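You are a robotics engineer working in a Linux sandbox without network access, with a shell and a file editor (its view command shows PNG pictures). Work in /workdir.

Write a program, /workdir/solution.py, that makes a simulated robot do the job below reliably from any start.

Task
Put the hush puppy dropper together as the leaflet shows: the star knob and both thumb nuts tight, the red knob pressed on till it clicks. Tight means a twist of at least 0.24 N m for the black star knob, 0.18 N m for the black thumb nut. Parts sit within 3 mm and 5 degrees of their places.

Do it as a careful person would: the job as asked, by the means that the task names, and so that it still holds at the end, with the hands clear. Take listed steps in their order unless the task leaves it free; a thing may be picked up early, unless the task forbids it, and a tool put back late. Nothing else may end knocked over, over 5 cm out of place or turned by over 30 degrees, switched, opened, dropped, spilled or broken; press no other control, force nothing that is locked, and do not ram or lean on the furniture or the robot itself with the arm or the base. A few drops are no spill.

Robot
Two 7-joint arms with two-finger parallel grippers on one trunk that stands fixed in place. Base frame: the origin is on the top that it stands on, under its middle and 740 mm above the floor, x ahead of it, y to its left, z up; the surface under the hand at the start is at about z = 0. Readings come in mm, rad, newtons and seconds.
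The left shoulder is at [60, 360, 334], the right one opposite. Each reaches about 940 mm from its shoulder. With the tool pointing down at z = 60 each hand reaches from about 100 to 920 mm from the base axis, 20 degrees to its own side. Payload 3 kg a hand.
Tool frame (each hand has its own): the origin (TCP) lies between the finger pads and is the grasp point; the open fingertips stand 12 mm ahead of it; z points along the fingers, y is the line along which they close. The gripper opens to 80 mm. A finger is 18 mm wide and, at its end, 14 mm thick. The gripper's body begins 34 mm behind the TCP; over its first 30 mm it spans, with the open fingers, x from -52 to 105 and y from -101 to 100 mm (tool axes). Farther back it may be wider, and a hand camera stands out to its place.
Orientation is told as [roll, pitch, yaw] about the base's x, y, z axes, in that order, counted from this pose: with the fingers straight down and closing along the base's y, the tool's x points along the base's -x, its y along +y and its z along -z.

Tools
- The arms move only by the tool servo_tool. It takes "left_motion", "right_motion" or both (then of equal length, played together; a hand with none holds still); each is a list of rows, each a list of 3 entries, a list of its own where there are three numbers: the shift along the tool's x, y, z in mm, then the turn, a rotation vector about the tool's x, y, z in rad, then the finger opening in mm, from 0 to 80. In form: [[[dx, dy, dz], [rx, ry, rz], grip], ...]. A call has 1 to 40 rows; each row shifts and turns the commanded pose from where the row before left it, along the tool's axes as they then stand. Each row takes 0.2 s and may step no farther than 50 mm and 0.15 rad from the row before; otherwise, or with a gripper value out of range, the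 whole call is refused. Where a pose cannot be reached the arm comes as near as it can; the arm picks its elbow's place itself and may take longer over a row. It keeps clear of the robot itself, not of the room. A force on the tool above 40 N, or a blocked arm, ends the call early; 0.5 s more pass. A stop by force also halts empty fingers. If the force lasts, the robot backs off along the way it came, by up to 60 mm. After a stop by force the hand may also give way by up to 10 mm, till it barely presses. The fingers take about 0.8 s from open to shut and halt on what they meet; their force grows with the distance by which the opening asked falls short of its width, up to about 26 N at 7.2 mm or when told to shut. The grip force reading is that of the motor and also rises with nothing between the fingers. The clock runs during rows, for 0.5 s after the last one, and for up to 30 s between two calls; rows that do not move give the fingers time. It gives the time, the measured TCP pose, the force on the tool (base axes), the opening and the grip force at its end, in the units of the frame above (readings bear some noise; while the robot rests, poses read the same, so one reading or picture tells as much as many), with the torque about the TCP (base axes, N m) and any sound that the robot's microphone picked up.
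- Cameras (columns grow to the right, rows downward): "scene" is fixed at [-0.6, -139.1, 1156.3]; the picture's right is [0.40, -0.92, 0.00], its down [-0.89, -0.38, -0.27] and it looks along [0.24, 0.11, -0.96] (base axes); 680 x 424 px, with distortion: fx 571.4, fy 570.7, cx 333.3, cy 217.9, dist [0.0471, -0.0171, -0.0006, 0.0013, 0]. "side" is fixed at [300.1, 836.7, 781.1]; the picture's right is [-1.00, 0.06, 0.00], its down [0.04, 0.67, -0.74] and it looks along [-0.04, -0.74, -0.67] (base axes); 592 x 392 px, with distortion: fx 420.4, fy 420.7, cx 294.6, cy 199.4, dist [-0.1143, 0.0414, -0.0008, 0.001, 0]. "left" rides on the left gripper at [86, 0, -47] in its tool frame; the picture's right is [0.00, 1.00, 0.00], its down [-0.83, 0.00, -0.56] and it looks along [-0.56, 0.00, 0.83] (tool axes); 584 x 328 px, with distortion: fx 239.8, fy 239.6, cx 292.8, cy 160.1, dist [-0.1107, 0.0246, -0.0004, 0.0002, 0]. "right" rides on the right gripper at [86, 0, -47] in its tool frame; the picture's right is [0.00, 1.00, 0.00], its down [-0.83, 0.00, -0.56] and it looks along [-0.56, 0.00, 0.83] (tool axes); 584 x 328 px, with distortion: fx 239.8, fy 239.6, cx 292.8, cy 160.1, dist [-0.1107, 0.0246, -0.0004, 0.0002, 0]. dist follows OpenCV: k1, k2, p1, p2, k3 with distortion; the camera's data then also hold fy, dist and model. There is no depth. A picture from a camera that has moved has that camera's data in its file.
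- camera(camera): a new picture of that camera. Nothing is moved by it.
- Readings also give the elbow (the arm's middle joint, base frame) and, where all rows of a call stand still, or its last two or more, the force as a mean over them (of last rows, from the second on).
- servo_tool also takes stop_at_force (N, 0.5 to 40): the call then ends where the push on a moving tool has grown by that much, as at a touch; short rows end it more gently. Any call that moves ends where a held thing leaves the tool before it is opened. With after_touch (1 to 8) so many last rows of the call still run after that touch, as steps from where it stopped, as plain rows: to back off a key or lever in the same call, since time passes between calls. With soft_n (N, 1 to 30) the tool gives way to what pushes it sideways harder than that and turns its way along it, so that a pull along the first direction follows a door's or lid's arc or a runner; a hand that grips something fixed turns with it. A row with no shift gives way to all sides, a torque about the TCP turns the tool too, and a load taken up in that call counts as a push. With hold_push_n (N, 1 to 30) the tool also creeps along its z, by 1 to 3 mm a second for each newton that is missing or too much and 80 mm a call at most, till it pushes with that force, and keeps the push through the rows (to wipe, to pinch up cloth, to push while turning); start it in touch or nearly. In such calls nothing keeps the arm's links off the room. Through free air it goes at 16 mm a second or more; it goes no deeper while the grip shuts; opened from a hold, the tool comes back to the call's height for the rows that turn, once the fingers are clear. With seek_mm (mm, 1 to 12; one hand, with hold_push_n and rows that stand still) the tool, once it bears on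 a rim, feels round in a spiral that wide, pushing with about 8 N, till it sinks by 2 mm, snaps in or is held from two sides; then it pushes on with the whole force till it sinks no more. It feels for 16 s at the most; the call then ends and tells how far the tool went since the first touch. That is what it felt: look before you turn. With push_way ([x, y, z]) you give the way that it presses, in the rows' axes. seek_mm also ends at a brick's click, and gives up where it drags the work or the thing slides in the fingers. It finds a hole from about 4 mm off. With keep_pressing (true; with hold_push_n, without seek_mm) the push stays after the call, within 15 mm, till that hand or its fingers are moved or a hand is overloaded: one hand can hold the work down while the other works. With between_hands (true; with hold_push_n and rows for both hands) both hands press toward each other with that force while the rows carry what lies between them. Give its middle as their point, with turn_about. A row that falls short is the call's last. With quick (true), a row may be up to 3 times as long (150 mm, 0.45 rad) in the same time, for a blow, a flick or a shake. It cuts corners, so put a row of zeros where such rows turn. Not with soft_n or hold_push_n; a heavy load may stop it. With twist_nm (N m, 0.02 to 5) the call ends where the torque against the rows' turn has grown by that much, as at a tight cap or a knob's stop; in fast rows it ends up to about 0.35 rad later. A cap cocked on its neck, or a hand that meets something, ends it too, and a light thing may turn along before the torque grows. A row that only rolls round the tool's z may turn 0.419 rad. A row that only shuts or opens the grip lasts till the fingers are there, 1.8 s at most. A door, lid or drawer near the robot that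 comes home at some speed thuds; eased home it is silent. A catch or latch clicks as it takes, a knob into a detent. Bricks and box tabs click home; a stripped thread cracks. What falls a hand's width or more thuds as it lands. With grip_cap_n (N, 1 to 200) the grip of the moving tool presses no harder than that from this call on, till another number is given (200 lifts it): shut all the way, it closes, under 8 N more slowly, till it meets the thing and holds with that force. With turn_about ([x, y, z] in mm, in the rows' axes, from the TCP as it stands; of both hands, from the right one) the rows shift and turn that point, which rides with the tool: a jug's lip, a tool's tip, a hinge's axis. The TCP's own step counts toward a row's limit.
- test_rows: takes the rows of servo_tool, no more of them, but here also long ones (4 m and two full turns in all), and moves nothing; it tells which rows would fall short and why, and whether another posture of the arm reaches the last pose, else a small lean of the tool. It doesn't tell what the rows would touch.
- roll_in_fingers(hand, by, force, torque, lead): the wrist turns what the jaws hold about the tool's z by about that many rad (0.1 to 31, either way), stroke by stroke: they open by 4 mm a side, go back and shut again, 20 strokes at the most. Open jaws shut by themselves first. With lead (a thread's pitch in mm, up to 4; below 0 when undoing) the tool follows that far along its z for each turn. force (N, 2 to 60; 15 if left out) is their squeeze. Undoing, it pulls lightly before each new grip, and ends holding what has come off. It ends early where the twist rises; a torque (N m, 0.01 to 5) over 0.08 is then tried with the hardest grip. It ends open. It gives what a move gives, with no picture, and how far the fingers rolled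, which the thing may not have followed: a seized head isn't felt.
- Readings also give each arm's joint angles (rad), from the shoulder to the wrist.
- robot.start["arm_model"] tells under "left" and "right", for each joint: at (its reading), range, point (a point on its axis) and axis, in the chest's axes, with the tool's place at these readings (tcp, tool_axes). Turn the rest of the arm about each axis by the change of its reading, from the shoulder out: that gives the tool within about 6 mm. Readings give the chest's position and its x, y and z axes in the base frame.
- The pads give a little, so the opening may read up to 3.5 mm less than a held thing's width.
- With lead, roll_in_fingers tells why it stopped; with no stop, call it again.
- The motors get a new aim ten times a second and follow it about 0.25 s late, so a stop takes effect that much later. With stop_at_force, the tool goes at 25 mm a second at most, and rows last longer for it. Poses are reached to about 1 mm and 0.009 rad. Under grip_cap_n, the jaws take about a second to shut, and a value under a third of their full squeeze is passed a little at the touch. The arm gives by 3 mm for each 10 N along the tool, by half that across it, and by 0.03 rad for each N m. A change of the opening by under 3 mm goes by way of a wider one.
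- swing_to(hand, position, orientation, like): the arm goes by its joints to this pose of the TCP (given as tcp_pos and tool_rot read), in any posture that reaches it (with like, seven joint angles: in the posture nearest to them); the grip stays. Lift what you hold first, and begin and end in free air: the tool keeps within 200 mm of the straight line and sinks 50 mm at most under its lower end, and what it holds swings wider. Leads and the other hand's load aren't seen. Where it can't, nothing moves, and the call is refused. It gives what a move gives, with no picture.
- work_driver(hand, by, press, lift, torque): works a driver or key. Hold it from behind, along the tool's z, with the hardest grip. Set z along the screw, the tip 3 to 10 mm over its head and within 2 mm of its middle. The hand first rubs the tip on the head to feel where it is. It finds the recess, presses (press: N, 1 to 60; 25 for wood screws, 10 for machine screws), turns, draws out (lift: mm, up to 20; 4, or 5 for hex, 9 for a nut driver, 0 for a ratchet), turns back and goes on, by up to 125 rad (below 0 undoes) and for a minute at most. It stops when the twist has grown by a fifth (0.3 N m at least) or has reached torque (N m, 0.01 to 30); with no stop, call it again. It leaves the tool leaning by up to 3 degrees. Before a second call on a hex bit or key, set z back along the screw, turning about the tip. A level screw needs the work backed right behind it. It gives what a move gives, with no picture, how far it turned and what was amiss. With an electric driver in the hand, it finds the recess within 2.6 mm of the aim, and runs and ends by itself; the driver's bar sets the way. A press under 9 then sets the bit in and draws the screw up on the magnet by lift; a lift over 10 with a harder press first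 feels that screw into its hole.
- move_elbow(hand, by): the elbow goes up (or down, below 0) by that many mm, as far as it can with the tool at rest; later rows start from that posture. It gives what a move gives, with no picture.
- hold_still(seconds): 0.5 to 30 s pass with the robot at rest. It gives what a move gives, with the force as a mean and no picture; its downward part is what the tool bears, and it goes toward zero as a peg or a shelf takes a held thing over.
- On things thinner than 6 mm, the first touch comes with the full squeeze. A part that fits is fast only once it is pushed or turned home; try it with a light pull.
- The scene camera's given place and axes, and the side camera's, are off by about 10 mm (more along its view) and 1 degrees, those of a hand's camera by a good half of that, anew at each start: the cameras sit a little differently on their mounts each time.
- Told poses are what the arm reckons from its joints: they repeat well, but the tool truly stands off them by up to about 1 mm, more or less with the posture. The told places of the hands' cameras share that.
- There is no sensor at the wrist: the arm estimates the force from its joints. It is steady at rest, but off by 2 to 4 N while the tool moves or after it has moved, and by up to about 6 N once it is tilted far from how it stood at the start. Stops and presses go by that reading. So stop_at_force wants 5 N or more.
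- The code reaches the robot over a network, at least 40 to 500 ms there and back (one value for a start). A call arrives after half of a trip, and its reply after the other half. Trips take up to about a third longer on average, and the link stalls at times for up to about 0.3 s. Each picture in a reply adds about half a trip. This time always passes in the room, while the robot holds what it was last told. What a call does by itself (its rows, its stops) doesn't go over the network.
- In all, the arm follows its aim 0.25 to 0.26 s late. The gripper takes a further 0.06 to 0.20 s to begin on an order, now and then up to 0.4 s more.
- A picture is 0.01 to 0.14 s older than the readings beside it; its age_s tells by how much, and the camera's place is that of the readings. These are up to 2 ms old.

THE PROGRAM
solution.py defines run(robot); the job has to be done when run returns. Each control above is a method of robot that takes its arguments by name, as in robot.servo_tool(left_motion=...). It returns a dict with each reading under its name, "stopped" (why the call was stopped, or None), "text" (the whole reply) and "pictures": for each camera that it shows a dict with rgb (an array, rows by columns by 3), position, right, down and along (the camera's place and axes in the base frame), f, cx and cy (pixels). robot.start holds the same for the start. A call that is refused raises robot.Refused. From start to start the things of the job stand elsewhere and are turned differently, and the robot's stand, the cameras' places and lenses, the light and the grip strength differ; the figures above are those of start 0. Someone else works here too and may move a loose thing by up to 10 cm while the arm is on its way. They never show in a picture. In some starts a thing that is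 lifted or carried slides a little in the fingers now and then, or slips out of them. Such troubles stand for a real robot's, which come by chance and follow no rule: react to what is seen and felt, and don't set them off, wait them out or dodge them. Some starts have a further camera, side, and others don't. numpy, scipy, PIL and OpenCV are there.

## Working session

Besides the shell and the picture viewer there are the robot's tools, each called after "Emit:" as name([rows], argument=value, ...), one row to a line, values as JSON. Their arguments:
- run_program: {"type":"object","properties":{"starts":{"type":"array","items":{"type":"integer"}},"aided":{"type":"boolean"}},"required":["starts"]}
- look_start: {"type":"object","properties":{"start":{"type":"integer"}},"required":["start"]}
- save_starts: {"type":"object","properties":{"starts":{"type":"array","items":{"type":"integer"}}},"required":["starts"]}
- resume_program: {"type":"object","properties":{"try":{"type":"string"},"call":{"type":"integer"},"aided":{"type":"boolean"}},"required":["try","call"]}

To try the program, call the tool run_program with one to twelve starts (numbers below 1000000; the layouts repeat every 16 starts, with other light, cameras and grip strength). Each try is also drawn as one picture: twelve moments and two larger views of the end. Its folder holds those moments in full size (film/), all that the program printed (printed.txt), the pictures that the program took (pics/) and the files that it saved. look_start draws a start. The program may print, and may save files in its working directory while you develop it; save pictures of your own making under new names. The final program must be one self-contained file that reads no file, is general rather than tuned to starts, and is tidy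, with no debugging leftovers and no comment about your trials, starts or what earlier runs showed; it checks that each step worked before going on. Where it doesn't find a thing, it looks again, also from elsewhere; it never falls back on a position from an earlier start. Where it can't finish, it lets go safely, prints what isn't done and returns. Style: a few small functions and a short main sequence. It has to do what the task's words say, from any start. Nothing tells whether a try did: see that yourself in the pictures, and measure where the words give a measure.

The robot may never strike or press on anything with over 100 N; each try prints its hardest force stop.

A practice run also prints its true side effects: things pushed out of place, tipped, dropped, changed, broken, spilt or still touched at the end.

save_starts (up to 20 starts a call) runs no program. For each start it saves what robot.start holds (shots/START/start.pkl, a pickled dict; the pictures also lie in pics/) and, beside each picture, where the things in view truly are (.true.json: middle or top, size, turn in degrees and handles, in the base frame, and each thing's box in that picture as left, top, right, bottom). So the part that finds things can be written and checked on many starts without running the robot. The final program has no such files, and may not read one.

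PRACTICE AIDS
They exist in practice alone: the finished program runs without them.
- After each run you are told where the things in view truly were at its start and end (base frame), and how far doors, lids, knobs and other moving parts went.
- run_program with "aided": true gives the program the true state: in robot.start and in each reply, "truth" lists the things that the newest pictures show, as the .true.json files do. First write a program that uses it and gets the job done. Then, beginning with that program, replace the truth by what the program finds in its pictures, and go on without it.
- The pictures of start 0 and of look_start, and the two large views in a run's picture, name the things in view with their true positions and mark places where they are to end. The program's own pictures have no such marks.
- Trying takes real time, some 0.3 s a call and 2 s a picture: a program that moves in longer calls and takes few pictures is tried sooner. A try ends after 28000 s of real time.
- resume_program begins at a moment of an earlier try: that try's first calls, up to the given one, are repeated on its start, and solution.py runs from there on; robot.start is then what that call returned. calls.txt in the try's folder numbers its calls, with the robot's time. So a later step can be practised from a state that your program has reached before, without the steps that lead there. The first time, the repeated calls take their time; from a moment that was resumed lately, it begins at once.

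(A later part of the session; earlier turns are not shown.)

```bash
cd /workdir && sed -n 1230,1600p solution.py
```

```text
        return costs.min(1), targets[costs.argmin(1)]

    def fitter(self, part, seat):
        """The least cost of seating a part that lies handy, and the arm that has it."""
        hold = usual_hold(part.kind)
        grasps, costs = (column[hold.grasps[1] < 1.9] for column in hold.grasps)
        return cheapest((min(20, *self.seating(arm, hold, grasps, seat, part)[0] + costs), arm) for arm in self.arms)

    def resting(self, arm, hold, grasps, part, fitter):
        """Poses in which the part could be put down for the fitting arm, and their costs with each grasp."""
        spots, targets, prices = self.room.free_spots(part.shape.radius + 22, part), [np.eye(4)], [np.inf]
        places = np.array([arm.points[0], fitter.points[0], part.centre, self.room.seated[0].pose[:3, 3]])
        to_arm, to_fitter, to_part, to_dropper = cdist(places[:, :2], spots[:, :2])
        awkward = ((to_arm - 470) / 300) ** 4 + ((to_fitter - 470) / 160) ** 4 + 2 * (to_part < 60) + to_part / 100
        awkward += 3 * np.exp(-(self.room.distance_to_tall(spots, part) / 90) ** 2)
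        awkward += 6 * np.exp(-(to_dropper / 130) ** 2)
        ways = ways_down(part, may_turn=bool(hold.places))
        for _ in range(min(14 if lean(part.pose) > 2.4 else 4, len(spots))):
            spot, price = spots[awkward.argmin()], awkward.min()
            awkward[norm(spots - spot, axis=1) < 70] += 10
            targets += [shift(spot) @ pose for _, pose in ways]
            prices += [price + cost for cost, _ in ways]
        return np.array(targets), self.effort(arm, hold, np.array(targets) @ grasps[:, None], part) + prices

    def best_rest(self, arm, seat, otherwise):
        """The pose in which to put the held part down; if it stays lying, so that it can be seated from there."""
        part, hold = arm.load.moved(arm.pose), usual_hold(arm.load.kind)
        _, fitter = self.fitter(part, seat)
        targets, [costs] = self.resting(arm, arm.hold, inverse(arm.load.pose)[None], part, fitter)
        grasps = hold.grasps[0][self.seating(fitter, hold, hold.grasps[0], seat)[0] < 8]
        best, least = otherwise, BLOCKED
        for cost, target in sorted(zip(costs, targets), key=lambda option: option[0]):
            if cost + 1 > least:
                break
            if lean(target) > 1.2:
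                cost += self.picks(fitter, hold, grasps, Part(part.kind, target), [])[0].min(initial=12)
            if cost < least:
                best, least = target, cost
        return best

    def short_hop(self, plan, part):
        """The tool poses of a short, low way that takes a part to a level spot, and that of its landing."""
        tool, spots = part.pose @ plan.grasp, self.room.free_spots(part.shape.radius + 10, part)
        offsets = spots - part.pose[:3, 3]
        offsets = offsets[np.argsort(norm(offsets, axis=1))[:200:5]]
        costs = self.effort(plan.arm, plan.hold, shift(offsets + Z) @ tool, part) + norm(offsets, axis=1) / 100
        ways = shift(np.linspace(0, offsets * (1, 1, 0), 6, axis=1) + 14 * Z)
        costs += self.room.crowding((ways @ tool).reshape(-1, 4, 4), 0, 70, part).reshape(len(ways), -1).max(1)
        best = costs.argmin()
        return (ways @ tool)[best, [0, -1]], shift(offsets[best] + 2 * Z) @ tool

    def pick_costs(self, arm, hold, tools, part, avoid):
        """For each tool pose: the cost of picking the part up with it, higher if one like it has failed."""
        costs = self.effort(arm, hold, tools, part) + 0.5 * (np.pi - lean(tools)) ** 2
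        for failed in avoid:
            change = inverse(failed.pose @ failed.grasp) @ tools
            alike = (norm(change[..., :3, 3], axis=-1) < 20) & (change.trace(0, -2, -1) > 3.8)
            costs += 4 * alike * (failed.arm is arm)
        return costs

    def picks(self, arm, hold, grasps, part, avoid):
        """For each grasp: the cost of picking the part up with it, and the part's pose that goes with it."""
        poses = part.pose @ spins(part.kind)
        if part.kind in REVERSIBLE:
            poses = np.concatenate([poses, poses @ turn(np.pi * X, part.shape.centre)])
        costs = self.pick_costs(arm, hold, poses @ grasps[:, None], part, avoid)
        return costs.min(1), poses[costs.argmin(1)]

    def makeshift(self, arm, part, fitter, avoid):
        """A plan that grips a small part anyhow across its middle, only to get it out of a tight place."""
        hold = Hold(part.kind, [], [], 1.2 * part.shape.radius, 2 * part.shape.radius + 8, limits=(2, 80))
        tilts = turn(list(product((0, 0.2, -0.2), (0, 0.2, -0.2, 0.45, -0.45, 0.75, -0.75), [0]))) @ DOWN
        tools = np.vstack([shift(part.centre + rise * Z) @ turn(heading * Z) @ tilts
                           for rise, heading in product((0, 5, 9, 13), angles(24))])
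        askew = np.sin(np.pi * abs(tools[:, :3, 1] @ part.pose[:3, 2]))
        costs = self.pick_costs(arm, hold, tools, part, avoid) + (tools[:, 2, 3] - part.centre[2]) / 4 + 2 * askew
        grasp = inverse(part.pose) @ tools[costs.argmin()]
        _, rests = self.resting(arm, hold, grasp[None], part, fitter)
        return Plan(AWKWARD + costs.min() + rests.min(), arm, hold, part.pose, grasp, False)

    def access(self, part, *more_things):
        """The least cost of picking a part up, were these things in the room as well."""
        hold = usual_hold(part.kind)
        self.room.fixtures += more_things
        cost = min(self.picks(arm, hold, hold.grasps[0], part, [])[0].min() for arm in self.arms)
        self.room.fixtures = [thing for thing in self.room.fixtures if thing not in more_things]
        return cost

    def choose(self, part, seat, avoid):
        """The best plan for picking a part up: to seat it directly or else to put it down handier first."""
        least, fitter = self.fitter(part, seat)
        holds, plans = [hold for hold in HOLDS if hold.kind == part.kind], []
        for hold, limit in [(holds[0], 1.9), *product(holds, [np.inf])]:
            grasps, costs = (column[hold.grasps[1] < limit] for column in hold.grasps)
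            for arm in self.arms:
                picks, poses = self.picks(arm, hold, grasps, part, avoid)
                direct, staged = np.full((2, len(grasps)), np.inf)
                able = picks < BLOCKED
                direct[able] = (picks + costs)[able] + self.seating(arm, hold, grasps[able], seat, part)[0]
                to_beat = min([BLOCKED, *direct] + [plan.cost for plan in plans])
                if limit == np.inf and picks.min() + least + 3 < to_beat:
                    few = np.argsort(picks + costs / 2)[:min(12, able.sum())]
                    _, rests = self.resting(arm, hold, grasps[few], part, fitter)
                    staged[few] = (picks + costs / 2)[few] + rests.min(1) + least + 3
                totals = np.minimum(direct, staged)
                best = totals.argmin()
                plans.append(Plan(totals[best], arm, hold, poses[best], grasps[best], direct[best] < staged[best]))
            if cheapest(plans).cost < least + 3:
                break
        if cheapest(plans).cost > AWKWARD and part.shape.radius < 36:
            plans += [self.makeshift(arm, part, fitter, avoid) for arm in self.arms]
        return cheapest(plans)

    def grasp_pose(self, plan, part):
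        """The tool pose for a plan's grasp, leant a little aside if the robot's own body is in the way."""
        tool = part.pose @ plan.grasp
        tools = turn(np.outer((0, 1, -1, 2, -2, 3, -3), 0.013 * tool[:3, 1]), tool[:3, 3] - 200 * Z) @ tool
        free = self.room.crowding(tools, plan.hold.width, plan.hold.opening, part) < BLOCKED
        for option in (tool, *tools[1:][free[1:]]):
            if plan.arm.can_follow(option):
                return option
        raise Setback(f"the {part.kind} is out of reach")

    def free_share(self, arm, joints, stroke):
        """For each posture: the share of a stroke of the wrist that is likely to be free."""
        rolled = (joints[:, None] + np.linspace(0, arm.sense * stroke * np.eye(7)[6], 16)).reshape(-1, 7)
        chances = expit((self.spare_room(arm, rolled) - 5) / 5) * expit((arm.spare_angles(rolled)[:, 6] - 0.3) / 0.1)
        return chances.reshape(len(joints), -1).cumprod(1).mean(1)

    def handiest(self, tools, stroke=0, avoid=()):
        """The best arm and the best of these tool poses from which to roll the wrist by this angle."""
        options = []
        for arm in self.arms:
            costs = sum(self.reaching(arm, shift(rise * Z) @ tools) for rise in (0, 40, STAND_OFF))
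            costs += 3 * self.is_parked(arm) - 16 * self.free_share(arm, arm.postures(tools)[0], stroke)
            costs += sum(6 * (norm(tools - tool, axis=(1, 2)) < 1) for failed, tool in avoid if failed is arm)
            options.append((costs.min(), arm, tools[costs.argmin()]))
        return cheapest(options)[1:]

    def way_cost(self, arm, courses):
        """A cost for each of several ways, which are given as rows of postures."""
        joints = courses[:, 1:].reshape(-1, 7)
        tools = arm.chain(joints)[0]
        costs = self.strain(arm, joints) + self.room.crowding(tools, 0, max(arm.width, arm.opening) + 10)
        costs += BLOCKED * (arm.spare_angles(joints).min(1) < 0.101)
        if arm.load:
            skins = np.array([apply(tool, arm.load.skin[:300]) for tool in tools])
            costs += gap_cost(cKDTree(self.room.obstacles()).query(skins, distance_upper_bound=30)[0].min(1) / 8 - 0.4)
        costs = costs.reshape(len(courses), -1)
        return costs.mean(1) + 5 * (costs.max(1) > BLOCKED)

    def is_free(self, arm, goal):
        way = np.array([arm.pose, *steps(arm.pose, goal, 8, 0.06)])
        return self.way_cost(arm, arm.track(way[None], arm.joints))[0] < 4 and arm.can_follow(goal)

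    def overhead(self, arm, tools):
        """The tool poses, each raised until it is well above everything."""
        rises = np.minimum(np.maximum(self.room.headroom(tools, arm.load), 0), CEILING - tools[:, 2, 3])
        return shift(np.outer(rises, Z)) @ tools

    def way_up(self, arm, pose, joints):
        """A pose above everything that lies on a free straight line from this one, and the posture there."""
        options = []
        for reach, rightings in ((0, [0]), (90, [0, 0.5]), (160, [0.5, 1])):
            ends = [shift((*offset, reach)) @ pose @ turn(righting * np.cross(Z, -pose[2, :3]))
                    for offset in circle(reach, angles(8 if reach else 1)) for righting in rightings]
            tops = self.overhead(arm, np.array(ends))
            courses = arm.track(np.array([between(pose, top, np.linspace(0, 1, 17) ** 1.5) for top in tops]), joints)
            costs = np.where(arm.postures(tops)[1], self.way_cost(arm, courses) + reach / 300, np.inf)
            options += zip(costs, tops, courses[:, -1])
            cost, top, posture = cheapest(options)
            if cost < 1.8:
                break
        return top, posture

    def crossings(self, arm, goal, posture):
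        """Ways over everything to a pose. Each has three stretches; in the second only the wrist rolls."""
        first, fractions, ways = arm.postures(arm.pose[None])[0][0], np.linspace(0, 1, 13), []
        first[6] += 2 * np.pi * round((arm.joints - first)[6] / 2 / np.pi)
        low = min(arm.pose[2, 3], goal[2, 3])
        for (ahead, height), share in product(((0, low), (0, 300), (420, low)), (0.75, 0.5, 1, 0.25, 0)):
            joints = np.tile(first + share * (posture - first), (len(fractions), 1))
            joints[:, 6] = np.linspace(first[6], posture[6], len(fractions))
            roll = arm.chain(joints)[0]
            roll[:, 0, 3], roll[:, 2, 3] = max(roll[0, 0, 3], ahead), height
            way = np.vstack([between(arm.pose, roll[0], fractions), roll, between(roll[-1], goal, fractions)])
            slopes = cdist(way[:, :2, 3], way[:, :2, 3])
            way[1:-1, 2, 3] = (self.overhead(arm, way)[:, 2, 3] - slopes).max(1)[1:-1]
            ways.append(way)
        return np.split(np.array(ways), 3, axis=1)

    def cruise(self, arm, goal, posture):
        """Crosses in rows, as long swings stray from their line; a swing rolls the wrist on the spot."""
        there, roll, onward = self.crossings(arm, goal, posture)
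        before, after = arm.track(there, arm.joints), arm.track(onward[:, ::-1], posture)[:, ::-1]
        courses = np.hstack([before, np.linspace(before[:, -1], after[:, 0], 13, axis=1), after])
        costs = self.way_cost(arm, courses) + np.linspace(0, 0.6, len(courses))
        costs += np.interp([arm.elbow_edge(course).min() - RIGHT_WALL for course in courses], (5, 20, 45), (3, 1, 0))
        # A swing cannot untwist an upper arm that stands upright.
        costs += 3 * abs(after[:, 0, 2] - before[:, -1, 2]) / (1 + (after[:, 0, 1] / 0.08) ** 4)
        choices = np.argsort(costs)[:(costs < costs.min() + 2).sum()]
        way = next((way for way in choices if arm.can_follow(*there[way], *roll[way], *onward[way])), None)
        if way is None and costs.min() > 5:
            raise Setback(f"the {arm.side} arm finds no way")
        way = choices[0] if way is None else way
        arm.glide(*there[way, 1:], step=45)
        try:
            arm.swing(roll[way, -1], after[way, 0])
        except Refusal:
            arm.glide(*roll[way])
        arm.glide(*onward[way, 1:], step=45)

    def is_parked(self, arm):
        return norm(arm.pose - self.parks[arm]) < 10

    def park(self, arm):
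        if not self.is_parked(arm):
            self.travel(arm, self.parks[arm])

    def travel(self, arm, goal):
        """Takes a hand to a pose in free air: straight if that is short or high, and free; else over everything."""
        if goal is not self.parks[arm]:
            self.park(self.other(arm))
        posture = arm.postures(goal[None])[0][0]
        way = steps(arm.pose, goal, 20, np.pi)
        simple = len(way) < 3 or self.room.headroom(way, arm.load).max() < 10
        if not (simple and abs(posture - arm.joints).max() < 0.7 and self.is_free(arm, goal)):
            arm.glide(self.way_up(arm, arm.pose, arm.joints)[0])
            self.cruise(arm, *self.way_up(arm, goal, posture))
        if norm(goal - arm.pose) > 3:
            arm.glide(goal)


# ---------------------------------------------------------------- the work

def view_pose(x, y, heading, slant, distance=390):
    """The tool pose from which the camera looks at a place on the table, slanted towards the heading."""
    pose = turn(heading * Z) @ turn((0.6 - slant) * Y) @ DOWN
    return shift((x, y, 0) - apply(pose @ MOUNT, distance * Z)) @ pose


SURVEY = {
    "left": [(330, 480, 0, 0), (320, 560, 1.3, 0.35), (330, 250, 0.9, 0.3), (450, 150, -0.3, 0.5),
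             (400, 480, -0.7, 0.3), (400, 400, -1.6, 0), (200, 100, -1, 0), (230, 150, -2.8, 0.6)],
    "right": [(330, -360, 0, 0), (410, -360, -1, 0.38), (475, -80, 0.3, 0.5), (450, -250, 1.6, 0),
              (200, 0, 1, 0), (280, 230, 1.6, 0.45), (310, -150, 2.8, 0.6)],
}

# A part goes to a place in the frame of the part that bears it. It enters the assembly at one height
# above that place and is let go at another, from which it falls, is screwed down or is pressed home.
Step = namedtuple("Step", "kind bearer place entry release")
STEPS = [
    Step("cup", "stand", (0, 0, 16), 5, 0),
    Step("arm", "stand", (0, 0, 88), 16, 0),
    Step("star knob", "stand", (0, 105, 104), 13, 8),
    Step("nozzle", "arm", (0, 0, -18), 34, 0),
    Step("ring", "nozzle", (0, 0, 42), 14, 15),
    Step("hopper", "arm", (0, 0, 29), 15, 0),
    Step("plunger", "hopper", (0, 0, -12), 75, 0),
    Step("spring", "plunger", (0, 0, 60), 68, 8),
    Step("bridge", "hopper", (0, 0, 80), 37, 0),
    Step("thumb nut", "hopper", (69, 0, 90), 13, 5),
    Step("thumb nut", "hopper", (-69, 0, 90), 13, 5),
    Step("red knob", "bridge", (0, 0, 24), 12, 1),
]
# A thread's pitch, the hand's height over the seat and its stroke, and the twist in N m that counts as tight.
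Thread = namedtuple("Thread", "pitch height stroke twist")
THREADS = {"star knob": Thread(1.5, 24, 1.2 * np.pi, 0.24), "thumb nut": Thread(1.0, 18, 4 / 3 * np.pi, 0.18)}
TRIES = 16


class Workshop:
    """The robot at work."""

    def __init__(self, robot):
        readings = dict(robot.start)
        self.arms, self.room = [Arm(robot, side, readings) for side in ("left", "right")], Room()
        self.planner = Planner(self.arms, self.room)
        self.travel, self.random = self.planner.travel, np.random.default_rng(0)
        self.step, self.taken_at, self.doubted = STEPS[0], None, []

    def tour(self, arm):
        """An arm's pictures of the table; once its camera is calibrated, from a little elsewhere each time."""
        views, scatter = [], np.multiply((25, 25, 0.2, 0.05), arm.mount is not MOUNT)
        for aim in SURVEY[arm.side]:
            poses = np.array([view_pose(*self.random.normal(aim, share * scatter)) for share in (1, 1, 1, 0)])
            costs = self.planner.reaching(arm, poses)
            try:
                self.travel(arm, poses[costs <= costs[-1] + 0.1][0])
                views.append(arm.look())
            except Setback as setback:
                print(f"A view was left out: {setback}")
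        return views

    def survey(self):
        """Looks over the whole table and finds the parts that are still needed."""
        room, views = self.room, []
        for arm in self.arms:
            seen = self.tour(arm)
            if arm.mount is MOUNT:
                arm.mount, arm.cast = calibrate(seen), colour_cast(seen)
            views += [View(view.picture, view.tool, view.opening, arm.mount, arm.cast) for view in seen]
        self.follow_stand(views)
        earlier, room.loose = room.loose, []
        self.find_missing(views, earlier)
        for part in earlier:
            if self.lacking(part.kind) and not overlap(part, room.things()):
                room.loose.append(part)
        self.add_pegs()
        room.chart(views)

    def lacking(self, kind):
        needed = ["stand"] + [step.kind for step in STEPS]
        return needed.count(kind) - sum(part.kind == kind for part in self.room.things())

    def follow_stand(self, views):
        """Moves the assembly if it is not seen where it was, but clearly elsewhere."""
        seated = self.room.seated
        if seated and support(seated, views) < 0.3:
            changes = [stand.pose @ inverse(seated[0].pose) for _, stand in find("stand", views, [])]
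            options = [(support([part.moved(change) for part in seated], views), change) for change in changes]
            move(seated, ranked([(0.38, np.eye(4)), *options])[0][1])

    def find_missing(self, views, earlier=()):
        """Adds the best match for each part that is lacking; one that has led nowhere before comes last."""
        room = self.room
        chances = np.where(room.once_bare == room.once_bare.any(), 1, 0.3)
        for kind in [kind for kind in LOOKS for _ in range(self.lacking(kind))]:
            matches = find(kind, views, room.loose + room.seated, [*earlier, *self.doubted[-1:]], chances)
            if kind == self.step.kind and room.seated and all(score < LOOKS[kind].sure for score, _ in matches):
                matches += [(0.8 * score, part) for score, part in self.find_on_assembly(views)]
            least, options = LOOKS[kind].sure * (0.62 if kind == self.step.kind else 0.72), []
            for score, part in matches:
                score *= room.lookup(chances, part.centre) ** 0.2
                doubts = sum(other.kind == kind and norm(other.centre - part.centre) < 25 for other in self.doubted)
                options += [(score * 0.85 ** doubts, part)] if score > least else []
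            for score, part in ranked(options)[:1]:
                (room.seated if kind == "stand" else room.loose).append(part)

    def doubt(self, part):
        self.room.loose.remove(part)
        self.doubted.append(part)

    def find_on_seat(self, views, others):
        """Poses on or just over its place that the part now being fitted could have, each with its likeness."""
        kind, seats = self.step.kind, [self.seat(self.step, height) for height in {0, self.step.release}]
        turns = angles(20)[:4] if kind == "star knob" else [0]
        parts = [settle(Part(kind, seat @ turn(angle * Z)), views, others) for seat, angle in product(seats, turns)]
        return [(likeness(part, views, others), part) for part in parts if self.sits(part, self.step.release)]

    def find_on_assembly(self, views):
        """The same for a part that may also have fallen askew onto its place, or elsewhere onto the assembly."""
        kind, seated = self.step.kind, self.room.seated
        matches = self.find_on_seat(views, seated)
        for spot in [self.seat(self.step)[:3, 3], *perches(kind, views, seated)]:
            matches += match(kind, spot, LOOKS[kind].rests, views, seated)
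        return matches

    def sits(self, part, height):
        """Whether this is the part being fitted and on its place, or not much more than this height above it."""
        seats = self.seat(self.step) @ spins(part.kind)
        x, y, z = part.centre - apply(seats[norm(seats - part.pose, axis=(1, 2)).argmin()], part.shape.centre)
        highest = 3.5 + height * (part.kind != "ring")
        return part.kind == self.step.kind and np.hypot(x, y) < 4 and -4 < z < highest and lean(part.pose) < 0.17

    def add_pegs(self):
        """The yellow pegs hardly show on their board, so they are placed by the parts that sit on them."""
        origins = {part.kind: part.pose[:3, 3] for part in self.room.loose}
        if not self.room.fixtures and {"ring", "plunger"} <= set(origins):
            x, y, _ = origins["plunger"] - origins["ring"]
            if abs(np.hypot(x, y) - np.hypot(85, 80)) < 5:
```

```bash
cd /workdir && sed -n 1600,1930p solution.py
```

```text
            if abs(np.hypot(x, y) - np.hypot(85, 80)) < 5:
                heading = np.arctan2(y, x) - np.arctan2(80, 85)
                self.room.fixtures.append(Part("pegs", shift((*origins["ring"][:2], 8)) @ turn(heading * Z)))

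    def next_step(self, kind):
        return [step for step in STEPS if step.kind == kind][sum(part.kind == kind for part in self.room.seated)]

    def bearer(self, step):
        return next((part for part in self.room.seated if part.kind == step.bearer), None)

    def seat(self, step, height=0):
        base = self.bearer(step).pose if self.bearer(step) else self.seat(self.next_step(step.bearer))
        return base @ shift(step.place + height * Z)

    def look_round(self, arm, spread, count=2):
        """So many pictures from places round the hand's pose, and a last one from the pose itself."""
        home, views = arm.pose, []
        sideways = unit(home[:3, 1] * (1, 1, 0))
        for way in (sideways, -sideways, np.cross(sideways, Z), np.cross(Z, sideways)):
            goal = shift(spread * (way + 0.3 * Z)) @ home
            if len(views) < count and self.planner.is_free(arm, goal):
                arm.glide(goal)
                views.append(arm.look())
        arm.glide(home)
        return views + [arm.look()]

    def measure_loose(self, part, views, others):
        """The part fitted to close views. The coils of a lying spring do not tell its height, but the floor does."""
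        part = settle(part, views, others, (10, 6, 4, 3, 2))
        if lean(part.pose) > 0.1 or likeness(part, views, others) < 0.85 * LOOKS[part.kind].sure:
            spot = np.array([*part.centre[:2], part.skin[:, 2].min() - 8])
            rivals = match(part.kind, spot, LOOKS[part.kind].rests, views, others)
            _, part = ranked([(likeness(part, views, others) + 0.07, part), *rivals])[0]
        flat = self.room.grounded(part)
        if part.kind == "spring" and abs(part.pose[2, 2]) < 0.1 and part.centre[2] < flat.centre[2] + 3:
            return flat.moved(fit([flat], views, (15, 15, 1e-3, 1e-4, 1e-4, 0.5), others))
        return part

    def approach(self, step, avoid):
        """Brings a hand close to a loose part and measures it there; gives it and, if it needs one, a plan."""
        for tolerance in (1.5, 2.5, 4, 6):
            if not any(part.kind == step.kind for part in self.room.loose):
                self.survey()
            part = next((part for part in self.room.loose if part.kind == step.kind), None)
            if part is None:
                raise Setback(f"the {step.kind} is not to be seen")
            if self.sits(part, step.release):
                return part, None
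            plan = self.planner.choose(part, self.seat(step, step.release), avoid)
            if not plan.cost < BLOCKED:
                self.doubt(part)
                raise Setback(f"no hand can get at the {part.kind}")
            avoid.append(plan)
            plan.arm.opening = 80.0
            self.travel(plan.arm, plan.pose @ plan.grasp @ shift(-STAND_OFF * Z))
            views, others = self.look_round(plan.arm, 60, 3), self.room.things(part)
            seen = self.measure_loose(Part(part.kind, plan.pose), views, others)
            if likeness(seen, views, others) < 0.65 * LOOKS[part.kind].sure:
                self.doubt(part)
                self.find_missing(views)
            else:
                moved, part.pose = norm(seen.skin - Part(part.kind, plan.pose).skin, axis=1).max(), seen.pose
                if moved < (6 if plan.cost < 6 else tolerance):
                    return part, plan
            avoid.pop()
        raise Setback(f"the {step.kind} is not where it seemed to be")

    def take_hold(self, part, plan):
        arm, tool = plan.arm, self.planner.grasp_pose(plan, part)
        arm.straddle(plan.hold, tool)
        arm.shut()
        arm.load = part.moved(shift(-(inverse(arm.pose) @ tool)[1, 3] * Y) @ inverse(arm.pose))
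        self.room.loose.remove(part)
        self.taken_at, arm.readings["sounds"] = part.pose, ""

    def let_go(self, arm):
        """Opens the fingers and backs off."""
        if arm.load:
            self.room.loose.insert(0, arm.load.moved(arm.pose))
        arm.load = None
        arm.grip(arm.hold.opening)
        arm.hold = None
        arm.glide(arm.pose @ shift(-np.clip(CEILING - arm.pose[2, 3], 0, STAND_OFF) * Z), step=12)
        arm.opening = 80.0

    def put_down(self, arm):
        """Sets the held part on a free spot from which it can be fitted."""
        step = self.next_step(arm.load.kind)
        target = self.planner.best_rest(arm, self.seat(step, step.release), self.taken_at)
        self.travel(arm, shift(50 * Z) @ target @ inverse(arm.load.pose))
        arm.measure_load(arm.look())
        arm.glide(shift(20 * Z) @ target @ inverse(arm.load.pose), step=10)
        arm.feel(shift(-4 * Z) @ target @ inverse(arm.load.pose), 5)
        self.let_go(arm)
        if target is not self.taken_at:
            self.room.loose[0] = self.room.grounded(toppled(self.room.loose[0]))

    def free_hands(self):
        for arm in self.arms:
            if arm.load:
                self.put_down(arm)
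            elif arm.hold:
                self.let_go(arm)

    def adjust(self, parts, views, slack, reaches=(4, 3, 2)):
        """Corrects the poses of parts that move as one."""
        change = fit(parts, views, slack, [other for other in self.room.things() if other not in parts], reaches)
        move(parts, change)

    def measure_assembly(self, step, views):
        """Measures the whole assembly, then the part that bears this step, as the parts have some play."""
        seated = self.room.seated
        move(seated, shift(-seated[0].pose[2, 3] * Z))
        self.adjust(seated, views, (5, 5, 1e-3, 1e-4, 1e-4, 0.05), (8, 5, 4))
        self.adjust(seated, views, (2, 2, 0.5, 1e-4, 1e-4, 0.02), (3, 2))
        self.follow_stand(views)
        slack = (2, 2, 0.3, 0.05, 0.05, 1e-4) if step.bearer == "plunger" else (0.7, 0.7, 0.2, 1e-4, 1e-4, 0.01)
        self.adjust([self.bearer(step)], views, slack)

    def insert(self, arm, step):
        """Lowers the held part onto its place."""
        seat = self.seat(step, step.release)
        [cost], [target] = self.planner.seating(arm, arm.hold, inverse(arm.load.pose)[None], seat)
        if not cost < BLOCKED:
            raise Setback(f"the {step.kind} cannot be seated as it is held")

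        def above(height):
            return self.seat(step, height) @ inverse(seat) @ target @ inverse(arm.load.pose)

        def is_in():
            return (arm.pose - above(step.release))[2, 3] < 4.5

        self.travel(arm, above(step.entry + 40))
        # The part's place between the pads is known least well along them, so later attempts aim to either side.
        for aside in shift(np.outer((0, 0, 2, -2), np.cross(arm.pose[:3, 1], Z))):
            views = self.look_round(arm, 45)
            arm.measure_load(views[-1])
            self.measure_assembly(step, views)
            arm.glide(aside @ above(step.entry + 14), step=15)
            arm.glide(aside @ above(step.entry + 6), step=4)
            arm.feel(aside @ above(step.release - 3))
            if not is_in():
                arm.push(10, seek_mm=3)
            if is_in():
                return
            arm.glide(shift((above(step.entry + 40) - arm.pose)[2, 3] * Z) @ arm.pose, step=8)
        raise Setback(f"the {step.kind} does not go in")

    def inspect(self, arm, step, part, height=0):
        """Looks whether a part sits on its place, or at most at this height above it."""
        views, others = self.look_round(arm, 50), self.room.things(part)
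        self.measure_assembly(step, views)
        seen = settle(part, views, others)
        matches = [(likeness(seen, views, others), seen)] + self.find_on_seat(views, others)
        score, seen = max(matches, key=lambda found: found[0] + 0.05 * self.sits(found[1], height))
        part.pose = seen.pose
        return score > 0.45 * LOOKS[part.kind].sure and self.sits(part, height)

    def lift(self, part, plan):
        self.take_hold(part, plan)
        plan.arm.glide(shift(50 * Z) @ plan.arm.pose, step=10)
        plan.arm.measure_load(plan.arm.look())

    def make_room(self, step, avoid):
        """Moves a part away that this step's part would shut in; tells whether there was none."""
        coming = Part(step.kind, self.seat(step))
        for part in self.room.loose:
            near = part.kind != step.kind and norm((part.centre - coming.centre)[:2]) < 220
            if near and self.planner.access(part, coming) > self.planner.access(part) + 2.5:
                self.room.loose.sort(key=lambda other: other is not part)
                self.lift(*self.approach(self.next_step(part.kind), avoid))
                return False
        return True

    def place(self, step, avoid):
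        """Takes the step's part one move nearer to its place; tells whether it is there."""
        part, plan = self.approach(step, avoid)
        if not plan:
            self.room.loose.remove(part)
            self.room.seated.append(part)
            return True
        arm = plan.arm
        if part.kind == "ring" and any(norm(part.centre - pegs.pose[:3, 3]) < 15 for pegs in self.room.fixtures):
            # The peg inside the ring leaves the fingers only its very edge, so it is first moved to a level spot.
            way, landing = self.planner.short_hop(plan, part)
            self.take_hold(part, plan)
            avoid.pop()
            arm.glide(*way, step=10)
            arm.feel(landing, 5)
            self.let_go(arm)
            return False
        self.lift(part, plan)
        avoid.pop()
        if not plan.direct:
            return False
        self.insert(arm, step)
        self.let_go(arm)
        if not self.inspect(arm, step, self.room.loose[0], step.release):
            raise Setback(f"the {step.kind} does not sit right")
        self.room.seated.append(self.room.loose.pop(0))
        return True

    def tighten(self, step, avoid):
        """Screws the last part down until its twist stops three strokes in a row; tells whether it is seen home."""
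        part, thread, hold, seat = self.room.seated[-1], THREADS[step.kind], usual_hold(step.kind), self.seat(step)
        grasps = hold.grasps[0][hold.grasps[1] < 0.01]
        grasps[:, 2, 3] = thread.height
        tools = shift(seat[:3, 3]) @ turn(turn_vector(part.pose) * Z) @ spins(part.kind) @ grasps[:, None]
        arm, start = self.planner.handiest(tools.reshape(-1, 4, 4), thread.stroke, avoid)
        axis, period, stops = apply(inverse(start), seat[:3, 3]), 2 * np.pi / len(spins(part.kind)), 0
        # The reading of the twist is rough, so more is asked for than is needed; less so if the pads keep slipping.
        twist = thread.twist * np.interp(len(avoid), (1, 4), (1.9, 1.45))
        avoid.append((arm, start))
        arm.opening = hold.opening
        self.travel(arm, shift(40 * Z) @ start)
        arm.straddle(hold, start)
        [share] = self.planner.free_share(arm, arm.joints[None], thread.stroke)
        stroke = period * int(share * thread.stroke / period + 0.3)
        for _ in range(28):
            arm.shut()
            angle, speed, limit = (1.0, 0.05, twist) if stops else (stroke, 0.4, 0.25)
            stops = stops + 1 if arm.roll(angle, thread.pitch, axis, speed, twist_nm=limit) else 0
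            if stops == 3:
                self.let_go(arm)
                return self.inspect(arm, step, part) and (part.pose - self.seat(step))[2, 3] < 1 + 0.4 * len(avoid)
            arm.grip(hold.opening)
            angle = (turn_vector(inverse(start) @ arm.pose)[2] + 1) % (2 * np.pi) - 1
            if not stops and angle < 0.9 - period / 2:
                raise Setback(f"the hand has no room to turn the {part.kind}")
            back = period * round(angle / period)
            arm.roll(-back, thread.pitch, axis)
            arm.glide(start @ turn((angle - back) * Z, axis))
        raise Setback(f"the {part.kind} does not get tight")

    def square_up(self, step):
        """Takes hold of the bridge and swings the arm, which has play on its peg, over the middle of the stand."""
        parts, hold, push = {part.kind: part for part in self.room.seated}, usual_hold("bridge"), 0
        stand, hopper, bridge = parts["stand"], parts["hopper"], self.bearer(step)
        swinging = [part for part in self.room.seated if part.kind not in ("stand", "cup", "star knob")]
        arm, tool = self.planner.handiest(bridge.pose @ spins("bridge") @ shift(13 * Z) @ DOWN)
        grasp = inverse(bridge.pose) @ tool
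        self.travel(arm, shift(STAND_OFF * Z) @ tool)
        for tolerance in (1, 1.2, 1.5, 2, 3):
            views = self.look_round(arm, 60)
            for group in ([stand], swinging):
                self.adjust(group, views, (5, 5, 1e-3, 1e-4, 1e-4, 0.05), (8, 5, 3, 2))
            self.adjust([hopper], views, (2, 2, 1e-3, 1e-4, 1e-4, 0.05), (3, 2, 2))
            offset = (inverse(stand.pose) @ hopper.pose)[0, 3]
            if abs(offset) < tolerance:
                return True
            # The parts give before the arm slides, so a push that was too short is followed by a longer one.
            push = offset + 0.5 * push * (push * offset > 0)
            swing = turn(-push / 105 * Z, apply(stand.pose, 105 * Y))
            arm.straddle(hold, bridge.pose @ grasp)
            arm.shut()
            # Turning a little too far at first takes up the play of the hopper on its pins.
            arm.glide(swing @ arm.pose @ turn(0.02 * np.sign(offset) * Z), swing @ arm.pose, step=0.5)
            self.let_go(arm)
            move(swinging, swing)
        return False

    def press_home(self, step):
        """Presses the knob down with the shut fingers, no harder than it takes to make it click."""
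        part = self.room.seated[-1]
        crown = (*part.centre[:2], self.seat(step, 50)[2, 3])
        arm, top = self.planner.handiest(shift(crown) @ spins(part.kind) @ DOWN)
        self.travel(arm, shift(45 * Z) @ top)
        arm.grip(0)
        arm.glide(shift(12 * Z) @ top, step=10)
        arm.feel(shift(-6 * Z) @ top, 8)
        for force in (13, 19, 25):
            if not arm.heard_click():
                arm.push(force, 10)
        arm.glide(shift(45 * Z) @ top, step=10)
        arm.opening = 80.0
        return self.inspect(arm, step, part) and arm.heard_click()

    def persist(self, action, step, *more):
        """Repeats an action until it has worked."""
        for _ in range(TRIES):
            try:
                self.free_hands()
                if action(step, *more):
                    return
            except Setback as setback:
                print(f"Setback with the {step.kind}: {setback}")
        raise Setback(f"the {step.kind} could not be fitted")

    def find_stand(self, _step):
        if not self.room.seated:
            self.survey()
        return bool(self.room.seated)

    def assemble(self, step):
        self.step = step
        self.persist(self.find_stand, step)
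        if step.kind in ("arm", "hopper"):
            self.persist(self.make_room, step, [])
        elif step.kind == "red knob":
            self.persist(self.square_up, step)
        self.persist(self.place, step, [])
        if step.kind in THREADS:
            self.persist(self.tighten, step, [])
        elif step.kind == "red knob":
            self.persist(self.press_home, step)

    def stand_clear(self):
        """Puts down what is still held and takes the hands away from the work."""
        try:
            self.free_hands()
            for arm in self.arms:
                self.planner.park(arm)
        except Setback as setback:
            print(f"The hands are not parked: {setback}")


def run(robot):
    workshop, to_do = Workshop(robot), list(STEPS)
    try:
        while to_do:
            workshop.assemble(to_do[0])
            to_do.pop(0)
        print("The dropper is assembled.")
    except Setback as setback:
        print(f"Stopped, as {setback}. Not done: {', '.join(step.kind for step in to_do)}.")
    workshop.stand_clear()
```

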